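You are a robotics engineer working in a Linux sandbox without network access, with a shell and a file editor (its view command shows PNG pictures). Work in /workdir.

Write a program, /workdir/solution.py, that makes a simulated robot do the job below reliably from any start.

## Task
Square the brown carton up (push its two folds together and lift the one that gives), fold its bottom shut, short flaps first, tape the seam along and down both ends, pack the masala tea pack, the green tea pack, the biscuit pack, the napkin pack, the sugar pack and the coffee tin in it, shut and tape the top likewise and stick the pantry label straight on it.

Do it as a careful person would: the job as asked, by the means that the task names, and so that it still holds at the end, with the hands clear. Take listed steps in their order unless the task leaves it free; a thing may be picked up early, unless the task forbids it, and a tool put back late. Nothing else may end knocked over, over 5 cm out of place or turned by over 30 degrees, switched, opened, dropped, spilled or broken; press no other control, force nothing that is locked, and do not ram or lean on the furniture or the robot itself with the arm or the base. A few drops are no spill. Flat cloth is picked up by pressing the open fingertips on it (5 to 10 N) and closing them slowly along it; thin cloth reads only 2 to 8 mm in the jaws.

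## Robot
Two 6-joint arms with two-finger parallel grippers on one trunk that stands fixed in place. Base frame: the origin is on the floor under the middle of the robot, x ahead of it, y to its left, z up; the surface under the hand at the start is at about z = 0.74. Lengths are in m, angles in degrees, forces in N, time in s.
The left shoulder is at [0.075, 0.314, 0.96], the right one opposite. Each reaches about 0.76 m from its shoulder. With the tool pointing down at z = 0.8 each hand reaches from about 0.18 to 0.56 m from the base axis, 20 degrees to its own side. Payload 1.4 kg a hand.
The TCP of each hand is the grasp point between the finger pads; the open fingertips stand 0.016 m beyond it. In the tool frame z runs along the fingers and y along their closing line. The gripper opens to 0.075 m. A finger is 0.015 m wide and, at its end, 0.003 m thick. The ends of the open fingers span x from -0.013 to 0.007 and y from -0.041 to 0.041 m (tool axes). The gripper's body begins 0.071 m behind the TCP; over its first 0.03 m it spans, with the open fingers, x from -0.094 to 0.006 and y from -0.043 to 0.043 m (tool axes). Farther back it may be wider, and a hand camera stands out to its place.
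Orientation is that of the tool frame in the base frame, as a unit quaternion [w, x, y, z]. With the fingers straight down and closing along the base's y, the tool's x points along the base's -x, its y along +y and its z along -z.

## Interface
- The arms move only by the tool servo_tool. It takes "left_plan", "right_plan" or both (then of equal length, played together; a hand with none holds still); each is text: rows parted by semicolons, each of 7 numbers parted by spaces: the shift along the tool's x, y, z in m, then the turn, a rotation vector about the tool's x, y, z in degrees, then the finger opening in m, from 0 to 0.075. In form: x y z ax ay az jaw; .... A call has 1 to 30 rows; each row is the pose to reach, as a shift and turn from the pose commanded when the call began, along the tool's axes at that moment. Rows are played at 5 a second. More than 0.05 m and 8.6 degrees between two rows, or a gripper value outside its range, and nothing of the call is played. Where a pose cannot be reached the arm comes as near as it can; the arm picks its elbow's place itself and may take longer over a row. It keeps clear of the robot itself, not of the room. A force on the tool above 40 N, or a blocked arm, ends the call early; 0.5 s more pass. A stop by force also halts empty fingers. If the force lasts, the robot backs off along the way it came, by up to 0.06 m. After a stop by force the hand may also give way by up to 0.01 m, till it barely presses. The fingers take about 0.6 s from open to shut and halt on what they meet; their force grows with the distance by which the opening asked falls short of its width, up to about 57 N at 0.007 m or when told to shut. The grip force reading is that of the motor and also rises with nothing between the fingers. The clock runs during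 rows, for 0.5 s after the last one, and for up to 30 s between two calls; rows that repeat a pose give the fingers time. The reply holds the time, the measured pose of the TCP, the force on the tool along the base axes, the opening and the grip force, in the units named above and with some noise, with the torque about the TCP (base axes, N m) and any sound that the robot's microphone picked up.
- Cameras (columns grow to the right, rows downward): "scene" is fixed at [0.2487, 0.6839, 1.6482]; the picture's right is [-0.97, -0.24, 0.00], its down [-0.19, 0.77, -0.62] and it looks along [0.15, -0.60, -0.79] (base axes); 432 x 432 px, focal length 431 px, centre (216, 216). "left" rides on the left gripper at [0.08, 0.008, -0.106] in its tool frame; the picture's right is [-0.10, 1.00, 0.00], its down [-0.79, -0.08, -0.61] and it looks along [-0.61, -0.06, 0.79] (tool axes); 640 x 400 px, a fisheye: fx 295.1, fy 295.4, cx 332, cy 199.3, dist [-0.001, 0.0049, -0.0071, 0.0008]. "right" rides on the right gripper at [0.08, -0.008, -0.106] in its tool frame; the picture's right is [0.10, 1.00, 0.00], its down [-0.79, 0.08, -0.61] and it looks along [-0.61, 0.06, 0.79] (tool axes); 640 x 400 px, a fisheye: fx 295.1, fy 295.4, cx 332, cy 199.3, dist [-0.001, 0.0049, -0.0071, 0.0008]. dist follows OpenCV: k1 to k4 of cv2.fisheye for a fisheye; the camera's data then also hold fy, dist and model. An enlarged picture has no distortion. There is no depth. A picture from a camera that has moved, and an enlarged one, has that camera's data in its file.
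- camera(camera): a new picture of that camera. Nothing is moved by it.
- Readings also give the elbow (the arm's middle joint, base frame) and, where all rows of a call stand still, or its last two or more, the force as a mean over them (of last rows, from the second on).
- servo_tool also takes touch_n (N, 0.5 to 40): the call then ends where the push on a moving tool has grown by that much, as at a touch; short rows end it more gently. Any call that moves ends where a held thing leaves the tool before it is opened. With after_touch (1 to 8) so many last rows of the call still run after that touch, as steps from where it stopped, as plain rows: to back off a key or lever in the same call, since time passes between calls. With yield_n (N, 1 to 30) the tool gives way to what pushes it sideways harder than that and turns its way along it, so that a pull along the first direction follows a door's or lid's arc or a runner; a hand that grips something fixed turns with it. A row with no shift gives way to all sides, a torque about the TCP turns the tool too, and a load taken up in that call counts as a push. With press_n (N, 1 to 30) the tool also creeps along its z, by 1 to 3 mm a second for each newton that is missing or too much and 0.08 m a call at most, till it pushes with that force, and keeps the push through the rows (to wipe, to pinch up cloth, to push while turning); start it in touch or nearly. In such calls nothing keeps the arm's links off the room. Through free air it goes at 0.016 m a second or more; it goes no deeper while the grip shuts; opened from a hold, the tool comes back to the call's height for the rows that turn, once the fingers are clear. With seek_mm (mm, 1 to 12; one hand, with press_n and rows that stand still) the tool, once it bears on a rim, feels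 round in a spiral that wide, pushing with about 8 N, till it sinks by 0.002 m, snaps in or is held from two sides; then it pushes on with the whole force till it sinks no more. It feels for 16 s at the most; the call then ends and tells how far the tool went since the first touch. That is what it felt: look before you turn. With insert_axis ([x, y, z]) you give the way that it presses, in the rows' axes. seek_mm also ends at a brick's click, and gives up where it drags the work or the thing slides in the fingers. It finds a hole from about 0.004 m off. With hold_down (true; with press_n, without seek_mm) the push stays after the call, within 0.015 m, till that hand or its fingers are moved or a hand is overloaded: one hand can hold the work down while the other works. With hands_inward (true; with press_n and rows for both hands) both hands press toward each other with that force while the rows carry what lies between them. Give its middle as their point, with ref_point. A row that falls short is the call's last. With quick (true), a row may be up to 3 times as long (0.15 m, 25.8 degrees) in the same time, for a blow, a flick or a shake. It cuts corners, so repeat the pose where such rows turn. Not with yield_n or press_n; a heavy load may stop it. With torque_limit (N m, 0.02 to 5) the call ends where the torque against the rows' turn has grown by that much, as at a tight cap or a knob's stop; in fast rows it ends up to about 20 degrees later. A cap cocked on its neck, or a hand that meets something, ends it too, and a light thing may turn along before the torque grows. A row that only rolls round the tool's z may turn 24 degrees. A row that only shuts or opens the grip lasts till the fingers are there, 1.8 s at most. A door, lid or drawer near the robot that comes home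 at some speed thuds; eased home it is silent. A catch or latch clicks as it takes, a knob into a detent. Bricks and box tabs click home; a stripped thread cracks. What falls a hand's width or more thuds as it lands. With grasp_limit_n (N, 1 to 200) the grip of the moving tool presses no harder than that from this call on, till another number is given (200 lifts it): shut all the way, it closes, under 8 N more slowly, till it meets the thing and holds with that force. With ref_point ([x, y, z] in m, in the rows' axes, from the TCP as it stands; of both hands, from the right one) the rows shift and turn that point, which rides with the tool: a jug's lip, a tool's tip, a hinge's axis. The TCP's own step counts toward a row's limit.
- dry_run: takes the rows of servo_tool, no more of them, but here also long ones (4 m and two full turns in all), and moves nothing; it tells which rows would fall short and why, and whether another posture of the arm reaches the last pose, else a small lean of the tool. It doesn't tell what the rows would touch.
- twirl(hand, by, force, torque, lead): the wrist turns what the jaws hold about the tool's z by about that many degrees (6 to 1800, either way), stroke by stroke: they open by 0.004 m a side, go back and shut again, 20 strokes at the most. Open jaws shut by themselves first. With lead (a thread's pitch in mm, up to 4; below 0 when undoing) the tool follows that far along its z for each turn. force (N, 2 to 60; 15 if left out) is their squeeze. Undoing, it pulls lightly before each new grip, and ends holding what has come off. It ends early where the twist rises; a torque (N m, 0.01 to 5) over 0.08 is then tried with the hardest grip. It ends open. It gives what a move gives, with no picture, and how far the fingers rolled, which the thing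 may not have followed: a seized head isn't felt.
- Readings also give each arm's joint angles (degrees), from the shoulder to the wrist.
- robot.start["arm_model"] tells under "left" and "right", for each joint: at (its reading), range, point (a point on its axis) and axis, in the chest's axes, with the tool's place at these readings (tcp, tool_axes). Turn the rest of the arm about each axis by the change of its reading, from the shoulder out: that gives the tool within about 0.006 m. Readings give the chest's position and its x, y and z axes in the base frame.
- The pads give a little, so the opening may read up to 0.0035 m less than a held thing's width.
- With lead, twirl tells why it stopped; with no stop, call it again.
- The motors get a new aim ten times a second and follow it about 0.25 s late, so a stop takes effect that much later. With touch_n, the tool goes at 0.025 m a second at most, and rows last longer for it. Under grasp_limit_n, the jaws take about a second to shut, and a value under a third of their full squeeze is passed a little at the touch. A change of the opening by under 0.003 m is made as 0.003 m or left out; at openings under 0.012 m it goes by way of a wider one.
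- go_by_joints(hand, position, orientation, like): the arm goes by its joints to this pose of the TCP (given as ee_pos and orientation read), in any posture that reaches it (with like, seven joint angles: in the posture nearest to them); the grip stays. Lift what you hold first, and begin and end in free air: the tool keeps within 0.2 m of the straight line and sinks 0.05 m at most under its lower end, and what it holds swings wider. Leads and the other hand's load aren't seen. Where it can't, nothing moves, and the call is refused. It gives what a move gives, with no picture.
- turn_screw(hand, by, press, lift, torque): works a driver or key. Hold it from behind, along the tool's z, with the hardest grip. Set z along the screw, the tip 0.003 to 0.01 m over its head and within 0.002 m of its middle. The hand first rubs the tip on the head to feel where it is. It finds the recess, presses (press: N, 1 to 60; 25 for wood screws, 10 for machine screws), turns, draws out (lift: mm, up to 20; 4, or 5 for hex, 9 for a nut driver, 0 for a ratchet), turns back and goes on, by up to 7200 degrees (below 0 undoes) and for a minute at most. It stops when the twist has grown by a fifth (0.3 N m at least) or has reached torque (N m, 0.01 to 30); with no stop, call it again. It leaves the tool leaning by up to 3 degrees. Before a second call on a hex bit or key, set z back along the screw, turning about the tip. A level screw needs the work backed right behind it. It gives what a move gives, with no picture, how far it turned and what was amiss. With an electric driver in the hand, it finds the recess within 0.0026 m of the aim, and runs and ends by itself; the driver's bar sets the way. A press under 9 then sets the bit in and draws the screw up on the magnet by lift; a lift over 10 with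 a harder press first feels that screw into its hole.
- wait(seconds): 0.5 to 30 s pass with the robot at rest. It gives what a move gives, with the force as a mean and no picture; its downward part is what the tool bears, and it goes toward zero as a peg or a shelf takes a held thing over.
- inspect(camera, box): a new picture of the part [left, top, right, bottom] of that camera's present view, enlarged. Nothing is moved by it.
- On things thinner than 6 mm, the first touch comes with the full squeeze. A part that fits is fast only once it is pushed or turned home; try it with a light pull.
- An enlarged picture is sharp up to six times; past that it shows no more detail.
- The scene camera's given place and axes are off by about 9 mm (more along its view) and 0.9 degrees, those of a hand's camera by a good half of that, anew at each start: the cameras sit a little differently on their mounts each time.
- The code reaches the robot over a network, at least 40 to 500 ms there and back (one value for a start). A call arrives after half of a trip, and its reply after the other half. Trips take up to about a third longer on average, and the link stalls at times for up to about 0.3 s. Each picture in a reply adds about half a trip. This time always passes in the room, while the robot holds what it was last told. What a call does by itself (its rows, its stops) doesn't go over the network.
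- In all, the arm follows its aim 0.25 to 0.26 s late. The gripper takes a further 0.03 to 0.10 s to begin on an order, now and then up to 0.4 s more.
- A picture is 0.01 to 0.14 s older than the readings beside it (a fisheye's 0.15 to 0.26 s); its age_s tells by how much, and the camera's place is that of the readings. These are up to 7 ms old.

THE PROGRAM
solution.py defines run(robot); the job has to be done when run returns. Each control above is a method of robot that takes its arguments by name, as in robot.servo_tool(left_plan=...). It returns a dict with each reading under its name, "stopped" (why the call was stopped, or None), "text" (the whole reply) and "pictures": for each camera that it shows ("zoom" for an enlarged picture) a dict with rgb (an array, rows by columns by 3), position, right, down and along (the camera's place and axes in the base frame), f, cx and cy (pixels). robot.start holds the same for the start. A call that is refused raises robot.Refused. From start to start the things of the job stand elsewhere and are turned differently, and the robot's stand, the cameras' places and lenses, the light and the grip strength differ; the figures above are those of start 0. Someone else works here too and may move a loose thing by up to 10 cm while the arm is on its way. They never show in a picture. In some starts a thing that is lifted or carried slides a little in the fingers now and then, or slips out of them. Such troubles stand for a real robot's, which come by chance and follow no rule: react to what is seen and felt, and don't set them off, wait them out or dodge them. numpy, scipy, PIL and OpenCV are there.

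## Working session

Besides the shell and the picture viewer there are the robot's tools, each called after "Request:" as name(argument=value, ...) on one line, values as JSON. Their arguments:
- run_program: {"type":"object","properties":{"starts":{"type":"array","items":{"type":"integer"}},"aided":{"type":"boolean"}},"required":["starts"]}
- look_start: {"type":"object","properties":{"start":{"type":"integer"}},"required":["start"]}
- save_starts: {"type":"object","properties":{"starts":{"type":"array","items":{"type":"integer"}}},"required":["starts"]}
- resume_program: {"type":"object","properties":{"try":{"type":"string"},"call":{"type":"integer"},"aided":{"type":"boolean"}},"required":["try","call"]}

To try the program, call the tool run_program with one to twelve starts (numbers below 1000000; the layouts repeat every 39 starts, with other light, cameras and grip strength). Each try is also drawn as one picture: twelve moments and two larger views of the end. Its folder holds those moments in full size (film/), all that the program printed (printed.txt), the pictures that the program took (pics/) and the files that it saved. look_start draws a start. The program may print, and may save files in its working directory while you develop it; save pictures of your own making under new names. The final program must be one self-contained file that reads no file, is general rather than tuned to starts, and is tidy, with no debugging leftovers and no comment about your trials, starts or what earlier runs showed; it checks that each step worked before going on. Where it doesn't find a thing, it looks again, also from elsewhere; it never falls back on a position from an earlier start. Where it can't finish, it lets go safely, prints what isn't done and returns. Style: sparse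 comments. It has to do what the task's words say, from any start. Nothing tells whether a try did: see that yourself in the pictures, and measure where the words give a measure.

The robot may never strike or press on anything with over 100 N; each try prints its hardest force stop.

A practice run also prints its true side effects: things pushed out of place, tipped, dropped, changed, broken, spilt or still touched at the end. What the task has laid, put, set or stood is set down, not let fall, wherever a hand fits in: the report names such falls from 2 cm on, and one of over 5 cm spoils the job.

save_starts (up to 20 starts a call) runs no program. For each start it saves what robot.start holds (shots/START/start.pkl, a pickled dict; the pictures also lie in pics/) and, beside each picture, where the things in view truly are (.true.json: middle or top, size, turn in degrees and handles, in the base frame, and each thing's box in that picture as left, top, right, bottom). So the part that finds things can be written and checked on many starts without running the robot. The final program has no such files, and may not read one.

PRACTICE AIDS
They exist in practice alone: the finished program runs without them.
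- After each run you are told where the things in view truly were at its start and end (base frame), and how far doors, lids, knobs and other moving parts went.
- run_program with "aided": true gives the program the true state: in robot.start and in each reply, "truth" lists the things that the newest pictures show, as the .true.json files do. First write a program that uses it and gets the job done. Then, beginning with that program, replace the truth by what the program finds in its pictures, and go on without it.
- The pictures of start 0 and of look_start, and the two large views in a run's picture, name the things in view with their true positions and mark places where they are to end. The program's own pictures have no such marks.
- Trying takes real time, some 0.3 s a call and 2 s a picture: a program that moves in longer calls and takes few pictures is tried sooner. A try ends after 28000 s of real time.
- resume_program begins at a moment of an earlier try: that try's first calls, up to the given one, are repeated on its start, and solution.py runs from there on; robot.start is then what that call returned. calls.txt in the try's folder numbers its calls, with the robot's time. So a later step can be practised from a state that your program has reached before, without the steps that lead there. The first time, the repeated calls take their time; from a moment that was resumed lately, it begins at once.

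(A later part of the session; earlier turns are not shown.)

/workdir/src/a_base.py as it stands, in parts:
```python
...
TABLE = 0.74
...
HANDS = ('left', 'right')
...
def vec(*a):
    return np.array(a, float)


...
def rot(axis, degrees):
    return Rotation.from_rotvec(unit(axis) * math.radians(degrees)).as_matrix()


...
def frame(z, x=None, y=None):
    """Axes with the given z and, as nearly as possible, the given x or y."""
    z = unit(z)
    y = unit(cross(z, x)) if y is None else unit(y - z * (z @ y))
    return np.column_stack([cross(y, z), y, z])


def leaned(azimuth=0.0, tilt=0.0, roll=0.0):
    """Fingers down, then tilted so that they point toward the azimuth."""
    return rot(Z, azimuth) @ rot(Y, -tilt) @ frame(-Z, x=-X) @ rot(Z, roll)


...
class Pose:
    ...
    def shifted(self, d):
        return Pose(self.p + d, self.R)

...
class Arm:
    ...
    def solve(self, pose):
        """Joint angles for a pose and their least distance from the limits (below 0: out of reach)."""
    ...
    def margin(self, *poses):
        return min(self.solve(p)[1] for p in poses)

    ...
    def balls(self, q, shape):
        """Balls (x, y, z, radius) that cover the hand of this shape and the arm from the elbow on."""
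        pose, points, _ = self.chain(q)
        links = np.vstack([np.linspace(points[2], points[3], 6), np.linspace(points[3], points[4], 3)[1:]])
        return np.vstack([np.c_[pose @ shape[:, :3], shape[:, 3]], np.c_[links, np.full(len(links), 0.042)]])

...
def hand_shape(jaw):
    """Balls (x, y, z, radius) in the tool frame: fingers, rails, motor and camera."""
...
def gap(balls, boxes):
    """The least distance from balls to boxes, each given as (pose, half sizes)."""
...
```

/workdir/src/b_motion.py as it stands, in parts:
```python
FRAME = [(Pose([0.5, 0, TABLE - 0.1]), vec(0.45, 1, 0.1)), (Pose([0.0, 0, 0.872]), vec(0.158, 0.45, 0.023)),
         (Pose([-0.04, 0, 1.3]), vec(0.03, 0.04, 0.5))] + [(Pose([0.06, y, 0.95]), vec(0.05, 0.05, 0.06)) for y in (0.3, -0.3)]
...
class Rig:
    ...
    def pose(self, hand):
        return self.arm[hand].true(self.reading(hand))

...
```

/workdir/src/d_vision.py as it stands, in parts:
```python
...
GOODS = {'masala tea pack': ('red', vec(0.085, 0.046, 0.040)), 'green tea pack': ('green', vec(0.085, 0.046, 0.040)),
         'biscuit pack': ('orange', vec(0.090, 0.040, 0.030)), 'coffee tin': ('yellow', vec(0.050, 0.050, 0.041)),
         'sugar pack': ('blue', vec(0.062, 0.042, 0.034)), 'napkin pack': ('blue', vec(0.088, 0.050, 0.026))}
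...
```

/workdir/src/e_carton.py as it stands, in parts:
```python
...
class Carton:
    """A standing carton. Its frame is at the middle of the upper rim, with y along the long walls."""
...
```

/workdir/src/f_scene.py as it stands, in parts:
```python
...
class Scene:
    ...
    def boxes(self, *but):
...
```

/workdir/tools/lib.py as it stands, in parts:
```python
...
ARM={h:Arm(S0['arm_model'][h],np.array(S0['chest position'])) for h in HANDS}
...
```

View /tmp/m.png

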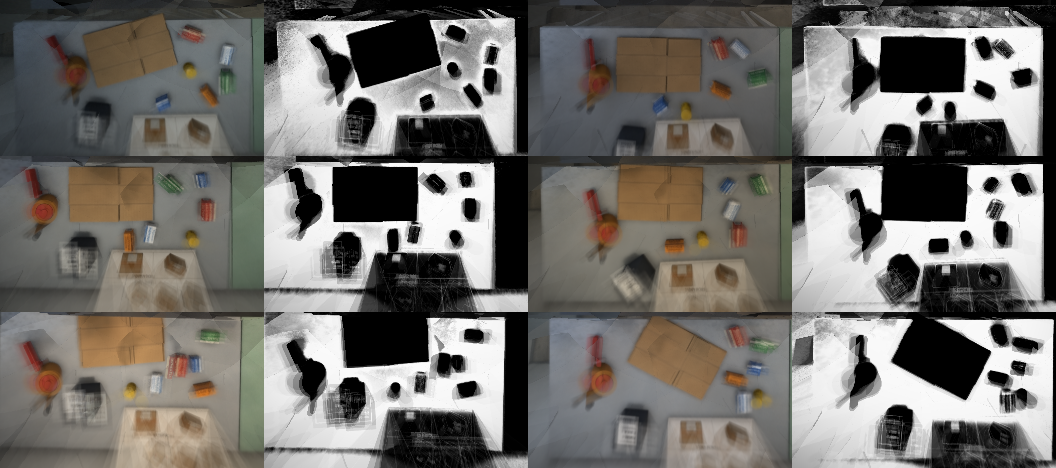

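```bash
cd /workdir && cat > /tmp/t5.py <<'E'
import sys,time; sys.path.insert(0,'/workdir/tools')
from lib import *
def clear(h,P,boxes,jaw):
    q,m=ARM[h].solve(P)
    if m<4: return -1
    b=ARM[h].balls(q,hand_shape(jaw)); return min(gap(b,boxes),gap(b[18:],FRAME))
def flap_grip(K,beta,psi,flip,s=0.055):
    R=K.R@rot(Y,beta); z=R@rot(Z,psi)@X
    return Pose(K.p-s*R[:,0],frame(z,y=flip*R[:,2]))
for y in (-.1,-.05,0,.04):
  for x in (.32,.34,.36,.38,.41,.44):
    K0=Pose([x-.0505,y,TABLE+.172]); E=K0@vec(-.085,0,0); o=[]
    for b0 in (20,30,40):
      Ka=Pose(E+0.085*rot(Y,b0)[:,0]); top=Pose([.34,y,TABLE+.27])
      o.append(max((round(min(ARM[h].margin(*(PP:=[flap_grip(Ka,b0,psi,f,.11),flap_grip(Ka,b0,psi,f),flap_grip(top,80,psi,f)])),1000*min(clear(h,P,[],.06) for P in PP))),h[0],psi,f) for h in HANDS for psi in (-40,-20,0,20,40) for f in (1,-1)))
    print(y,x,o)
print('packing')
C=Carton(Pose([.38,-.05,TABLE+.101]))
for n,ys in (('napkin pack',(.078,-.078)),('masala tea pack',(0,.02,-.02))):
  size=GOODS[n][1]
  for y in ys:
    for x in (-.031,.031):
      o=[]
      for tilt in (-30,-20,-10,0,10,20,30,40):
        for offs in (0,.012,.024):
          R=rot(Z,-90)@leaned(0,tilt); P=Pose(C.pose@vec(x,y-np.sign(y)*offs,-.094+size[2]-.018)-R@vec(-.003,0,.016),R)
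          c=min(clear('left',P.shifted(d*Z),C.boxes(),size[1]+.008) for d in (0,.05,.1,.17))
          if c>.002: o.append((tilt,offs,round(c*1000),round(ARM['left'].margin(P,P.shifted(.17*Z)))))
      print(n,y,x,o)
E
python /tmp/t5.py; grep -l "tape gun" runs/*/printed.txt | head -50 | tr '\n' ' '
```

```text
-0.1 0.32 [(-19, 'r', 20, -1), (-15, 'l', -40, 1), (-17, 'l', -40, 1)]
-0.1 0.34 [(-16, 'r', 20, -1), (-14, 'r', 20, -1), (-4, 'l', -40, 1)]
-0.1 0.36 [(-11, 'l', -40, 1), (-2, 'r', 20, -1), (1, 'r', 20, -1)]
-0.1 0.38 [(-7, 'l', -40, 1), (4, 'l', -40, 1), (14, 'r', 20, -1)]
-0.1 0.41 [(6, 'r', 20, -1), (13, 'r', 20, -1), (33, 'l', -40, 1)]
-0.1 0.44 [(17, 'l', -40, 1), (34, 'l', -40, 1), (34, 'l', -40, 1)]
-0.05 0.32 [(-19, 'r', 20, -1), (-15, 'r', 40, -1), (-17, 'r', 40, -1)]
-0.05 0.34 [(-16, 'r', 20, -1), (-14, 'r', 20, -1), (-4, 'r', 40, -1)]
-0.05 0.36 [(-11, 'l', -40, 1), (-2, 'r', 20, -1), (1, 'r', 20, -1)]
-0.05 0.38 [(-7, 'l', -40, 1), (4, 'r', 40, -1), (14, 'r', 20, -1)]
-0.05 0.41 [(6, 'r', 20, -1), (13, 'r', 20, -1), (33, 'l', -40, 1)]
-0.05 0.44 [(17, 'l', -40, 1), (31, 'l', -40, 1), (35, 'l', -40, 1)]
0 0.32 [(-20, 'r', 40, -1), (-15, 'r', 40, -1), (-17, 'r', 40, -1)]
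0 0.34 [(-18, 'r', 40, -1), (-14, 'r', 20, -1), (-4, 'r', 40, -1)]
0 0.36 [(-11, 'r', 40, -1), (-2, 'r', 20, -1), (1, 'r', 20, -1)]
0 0.38 [(-7, 'r', 40, -1), (4, 'r', 40, -1), (11, 'r', 20, -1)]
0 0.41 [(6, 'r', 40, -1), (13, 'r', 40, -1), (23, 'r', 40, -1)]
0 0.44 [(15, 'r', 40, -1), (20, 'r', 40, -1), (26, 'r', 40, -1)]
0.04 0.32 [(-20, 'r', 40, -1), (-15, 'r', 40, -1), (-17, 'r', 40, -1)]
0.04 0.34 [(-16, 'l', -20, 1), (-14, 'r', 20, -1), (-4, 'r', 40, -1)]
0.04 0.36 [(-11, 'r', 40, -1), (-2, 'r', 20, -1), (1, 'r', 20, -1)]
0.04 0.38 [(-7, 'r', 40, -1), (4, 'r', 40, -1), (13, 'l', -20, 1)]
0.04 0.41 [(6, 'r', 40, -1), (13, 'r', 40, -1), (32, 'r', 40, -1)]
0.04 0.44 [(17, 'r', 40, -1), (29, 'r', 40, -1), (34, 'r', 40, -1)]
packing
napkin pack 0.078 -0.031 []
napkin pack 0.078 0.031 []
napkin pack -0.078 -0.031 []
napkin pack -0.078 0.031 []
masala tea pack 0 -0.031 []
masala tea pack 0 0.031 []
masala tea pack 0.02 -0.031 []
masala tea pack 0.02 0.031 []
masala tea pack -0.02 -0.031 []
masala tea pack -0.02 0.031 []
runs/004_start26/printed.txt runs/005_start3/printed.txt runs/065_start26/printed.txt 
```

```bash
cd /workdir && cat > /tmp/t5.py <<'E'
import sys,time; sys.path.insert(0,'/workdir/tools')
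from lib import *
def clear(h,P,boxes,jaw):
    q,m=ARM[h].solve(P)
    if m<3: return -1
    b=ARM[h].balls(q,hand_shape(jaw)); return min(gap(b,boxes),gap(b[18:],FRAME))
a=ARM['left']
for z in (.77,.85,.93,.96,.99):
    print(z,[(t,(lambda r:(min(r),max(r)) if r else None)([float(r.round(2)) for r in np.arange(.1,.8,.01) if a.margin(Pose([.06+r,.3,z],leaned(0,t)))>3])) for t in (-20,-10,0,10,20)])
for cx,cy,yaw in ((.33,0,0),(.33,.05,0),(.36,.05,0),(.36,0,0),(.36,0,20),(.36,0,40),(.36,.05,-20)):
 C=Carton(Pose([cx,cy,TABLE+.101],rot(Z,yaw))); print('==',cx,cy,yaw)
 for n,ys in (('napkin pack',(.078,-.078)),('masala tea pack',(0,))):
  size=GOODS[n][1]
  for y in ys:
    oo=[]
    for x in (-.031,.031):
      o=[]
      for tilt in (-30,-20,-10,0,10,20,30,40):
        for offs in (0,.02):
          R=rot(Z,yaw-90)@leaned(0,tilt); P=Pose(C.pose@vec(x,y-np.sign(y)*offs,-.094+size[2]-.018)-R@vec(-.003,0,.016),R)
          c=min(clear('left',P.shifted(d*Z),C.boxes(),size[1]+.008) for d in (0,.05,.1,.19))
          if c>.002 and (y or not offs): o.append((tilt,int(offs*1000),round(c*1000)))
      oo.append(o)
    print(n[:3],y,*oo)
E
python /tmp/t5.py; head -c 600 runs/004_start26/printed.txt; ls runs | head -12 | tr '\n' ' '; ls runs | grep -c 036
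```

```text
0.77 [(-20, (0.1, 0.39)), (-10, (0.1, 0.44)), (0, (0.1, 0.48)), (10, (0.11, 0.52)), (20, (0.15, 0.56))]
0.85 [(-20, (0.1, 0.36)), (-10, (0.1, 0.41)), (0, (0.1, 0.47)), (10, (0.1, 0.51)), (20, (0.1, 0.55))]
0.93 [(-20, (0.1, 0.27)), (-10, (0.1, 0.35)), (0, (0.1, 0.42)), (10, (0.1, 0.48)), (20, (0.1, 0.52))]
0.96 [(-20, (0.1, 0.19)), (-10, (0.1, 0.3)), (0, (0.1, 0.39)), (10, (0.1, 0.46)), (20, (0.1, 0.51))]
0.99 [(-20, None), (-10, None), (0, (0.1, 0.35)), (10, (0.1, 0.43)), (20, (0.1, 0.49))]
== 0.33 0 0
nap 0.078 [] []
nap -0.078 [] []
mas 0 [] []
== 0.33 0.05 0
nap 0.078 [] []
nap -0.078 [] []
mas 0 [] []
== 0.36 0.05 0
nap 0.078 [] []
nap -0.078 [] []
mas 0 [] []
== 0.36 0 0
nap 0.078 [] []
nap -0.078 [] []
mas 0 [] []
== 0.36 0 20
nap 0.078 [] []
nap -0.078 [] []
mas 0 [] []
== 0.36 0 40
nap 0.078 [] []
nap -0.078 [] []
mas 0 [] []
== 0.36 0.05 -20
nap 0.078 [] []
nap -0.078 [] []
mas 0 [] []
/workdir/runs/004_start26 True
start t=0.0 l at [0.257, 0.464, 1.011] off [0, 0, 0] [0.0, 0.0, 0.0] F [0, 0, 0] w 0.075 q [-34, 4, 93, 82, 91, -34] 
start t=0.0 r at [0.265, -0.46, 0.984] off [0, 0, 0] [0.0, 0.0, 0.0] F [0, 0, -1] w 0.075 q [-32, 5, 99, 76, 91, -32] 
a t=2.1 l at [0.331, 0.298, 0.965] off [-19, 48, 15] [-0.1, 6.9, -0.3] F [1, 1, 2] w 0.075 q [0, -12, 119, 50, 90, 0] 
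a t=2.1 r at [0.429, -0.533, 0.943] off [-71, 27, 23] [-0.9, -0.6, -0.1] F [3, -1, 2] w 0.075 q [-29, 51, 40, 88, 90, -29] 
taken {'name': 'red tape gun', 'centre': [0.51, -0.56, 0.769], 'size': [0.307, 0.125, 0.0003_start3 004_start26 005_start3 006_start3 007_start3 008_start3 009_start3 010_start3 011_start3 012_start3 013_start3 014_start3 1
```

```bash
cd /workdir && cat > /tmp/t5.py <<'E'
import sys,time; sys.path.insert(0,'/workdir/tools')
from lib import *
def clear(h,P,boxes,jaw):
    q,m=ARM[h].solve(P)
    b=ARM[h].balls(q,hand_shape(jaw)); return round(m),round(1000*gap(b,boxes))
for cx,cy,yaw in ((.33,0.05,0),(.36,0,0)):
 C=Carton(Pose([cx,cy,TABLE+.101],rot(Z,yaw))); print('==',cx,cy,yaw)
 for n,ys in (('napkin pack',(.078,-.078)),('masala tea pack',(0,))):
  size=GOODS[n][1]
  for y in ys:
    for x in (.031,):
      for tilt in (-20,0,20,30):
        for offs in (0.02,):
          R=rot(Z,yaw-90)@leaned(0,tilt); P=Pose(C.pose@vec(x,y-np.sign(y)*offs,-.094+size[2]-.018)-R@vec(-.003,0,.016),R)
          print(n[:3],y,x,tilt,[clear('left',P.shifted(d*Z),C.boxes(),size[1]+.008) for d in (0,.05,.1,.19)],ARM['left'].solve(P)[0].round())
E
python /tmp/t5.py
```

```text
== 0.33 0.05 0
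nap 0.078 0.031 -20 [(31, 0), (23, 0), (14, 0), (-4, 26)] [ 44.  52.  85.  57. 104. -44.]
nap 0.078 0.031 0 [(50, -6), (41, 0), (31, 0), (12, 28)] [ 38.  38. 104.  38.  90. -52.]
nap 0.078 0.031 20 [(57, -13), (56, -13), (45, 0), (25, 26)] [ 29.  30. 118.  22.  73. -59.]
nap 0.078 0.031 30 [(51, -29), (55, 0), (51, 0), (31, 25)] [ 24.  28. 124.  15.  63. -62.]
nap -0.078 0.031 -20 [(3, -22), (-7, -22), (-18, -9), (-45, 40)] [ 54.  78.  33.  85. 102. -35.]
nap -0.078 0.031 0 [(37, -15), (28, -7), (19, 0), (-3, 28)] [ 49.  53.  75.  51.  90. -41.]
nap -0.078 0.031 20 [(62, -2), (53, -2), (43, 0), (24, 26)] [ 43.  41.  99.  26.  76. -45.]
nap -0.078 0.031 30 [(65, 0), (64, 0), (54, 0), (35, 25)] [ 40.  37. 108.  14.  67. -46.]
mas 0 0.031 -20 [(18, -19), (11, -2), (1, -2), (-26, 37)] [ 49.  60.  66.  70. 103. -39.]
mas 0 0.031 0 [(42, -2), (33, -2), (23, 12), (3, 40)] [ 44.  43.  91.  46.  90. -46.]
mas 0 0.031 20 [(62, -23), (52, -23), (42, 4), (22, 37)] [ 37.  33. 109.  26.  74. -51.]
mas 0 0.031 30 [(58, -8), (62, -8), (51, -2), (31, 36)] [ 33.  30. 117.  16.  65. -53.]
== 0.36 0 0
nap 0.078 0.031 -20 [(18, 0), (10, 0), (1, 0), (-27, 28)] [ 46.  65.  59.  70. 104. -42.]
nap 0.078 0.031 0 [(41, -6), (33, 0), (24, 0), (4, 28)] [ 41.  48.  85.  47.  90. -49.]
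nap 0.078 0.031 20 [(61, -13), (52, -13), (42, 0), (22, 26)] [ 33.  38. 104.  27.  73. -55.]
nap 0.078 0.031 30 [(61, -29), (60, 0), (50, 0), (31, 25)] [ 29.  36. 111.  18.  64. -57.]
nap -0.078 0.031 -20 [(-65, -36), (-70, -14), (-81, -8), (-115, 27)] [ 54.  88.  14.  95. 102. -34.]
nap -0.078 0.031 0 [(15, -15), (6, -7), (-8, -3), (-48, 42)] [ 50.  71.  42.  68.  90. -40.]
nap -0.078 0.031 20 [(53, -2), (44, -2), (35, 0), (14, 26)] [ 45.  51.  79.  35.  76. -43.]
nap -0.078 0.031 30 [(66, 0), (58, 0), (49, 0), (30, 25)] [ 42.  46.  91.  21.  68. -43.]
mas 0 0.031 -20 [(-8, -15), (-15, 3), (-28, 9), (-65, 53)] [ 50.  86.  14.  96. 103. -38.]
mas 0 0.031 0 [(31, -2), (23, -2), (13, 12), (-18, 40)] [ 46.  56.  68.  57.  90. -44.]
mas 0 0.031 20 [(56, -23), (47, -23), (37, 4), (17, 37)] [ 40.  42.  92.  32.  75. -48.]
mas 0 0.031 30 [(64, -8), (58, -8), (48, -2), (28, 36)] [ 36.  38. 102.  21.  66. -50.]
```

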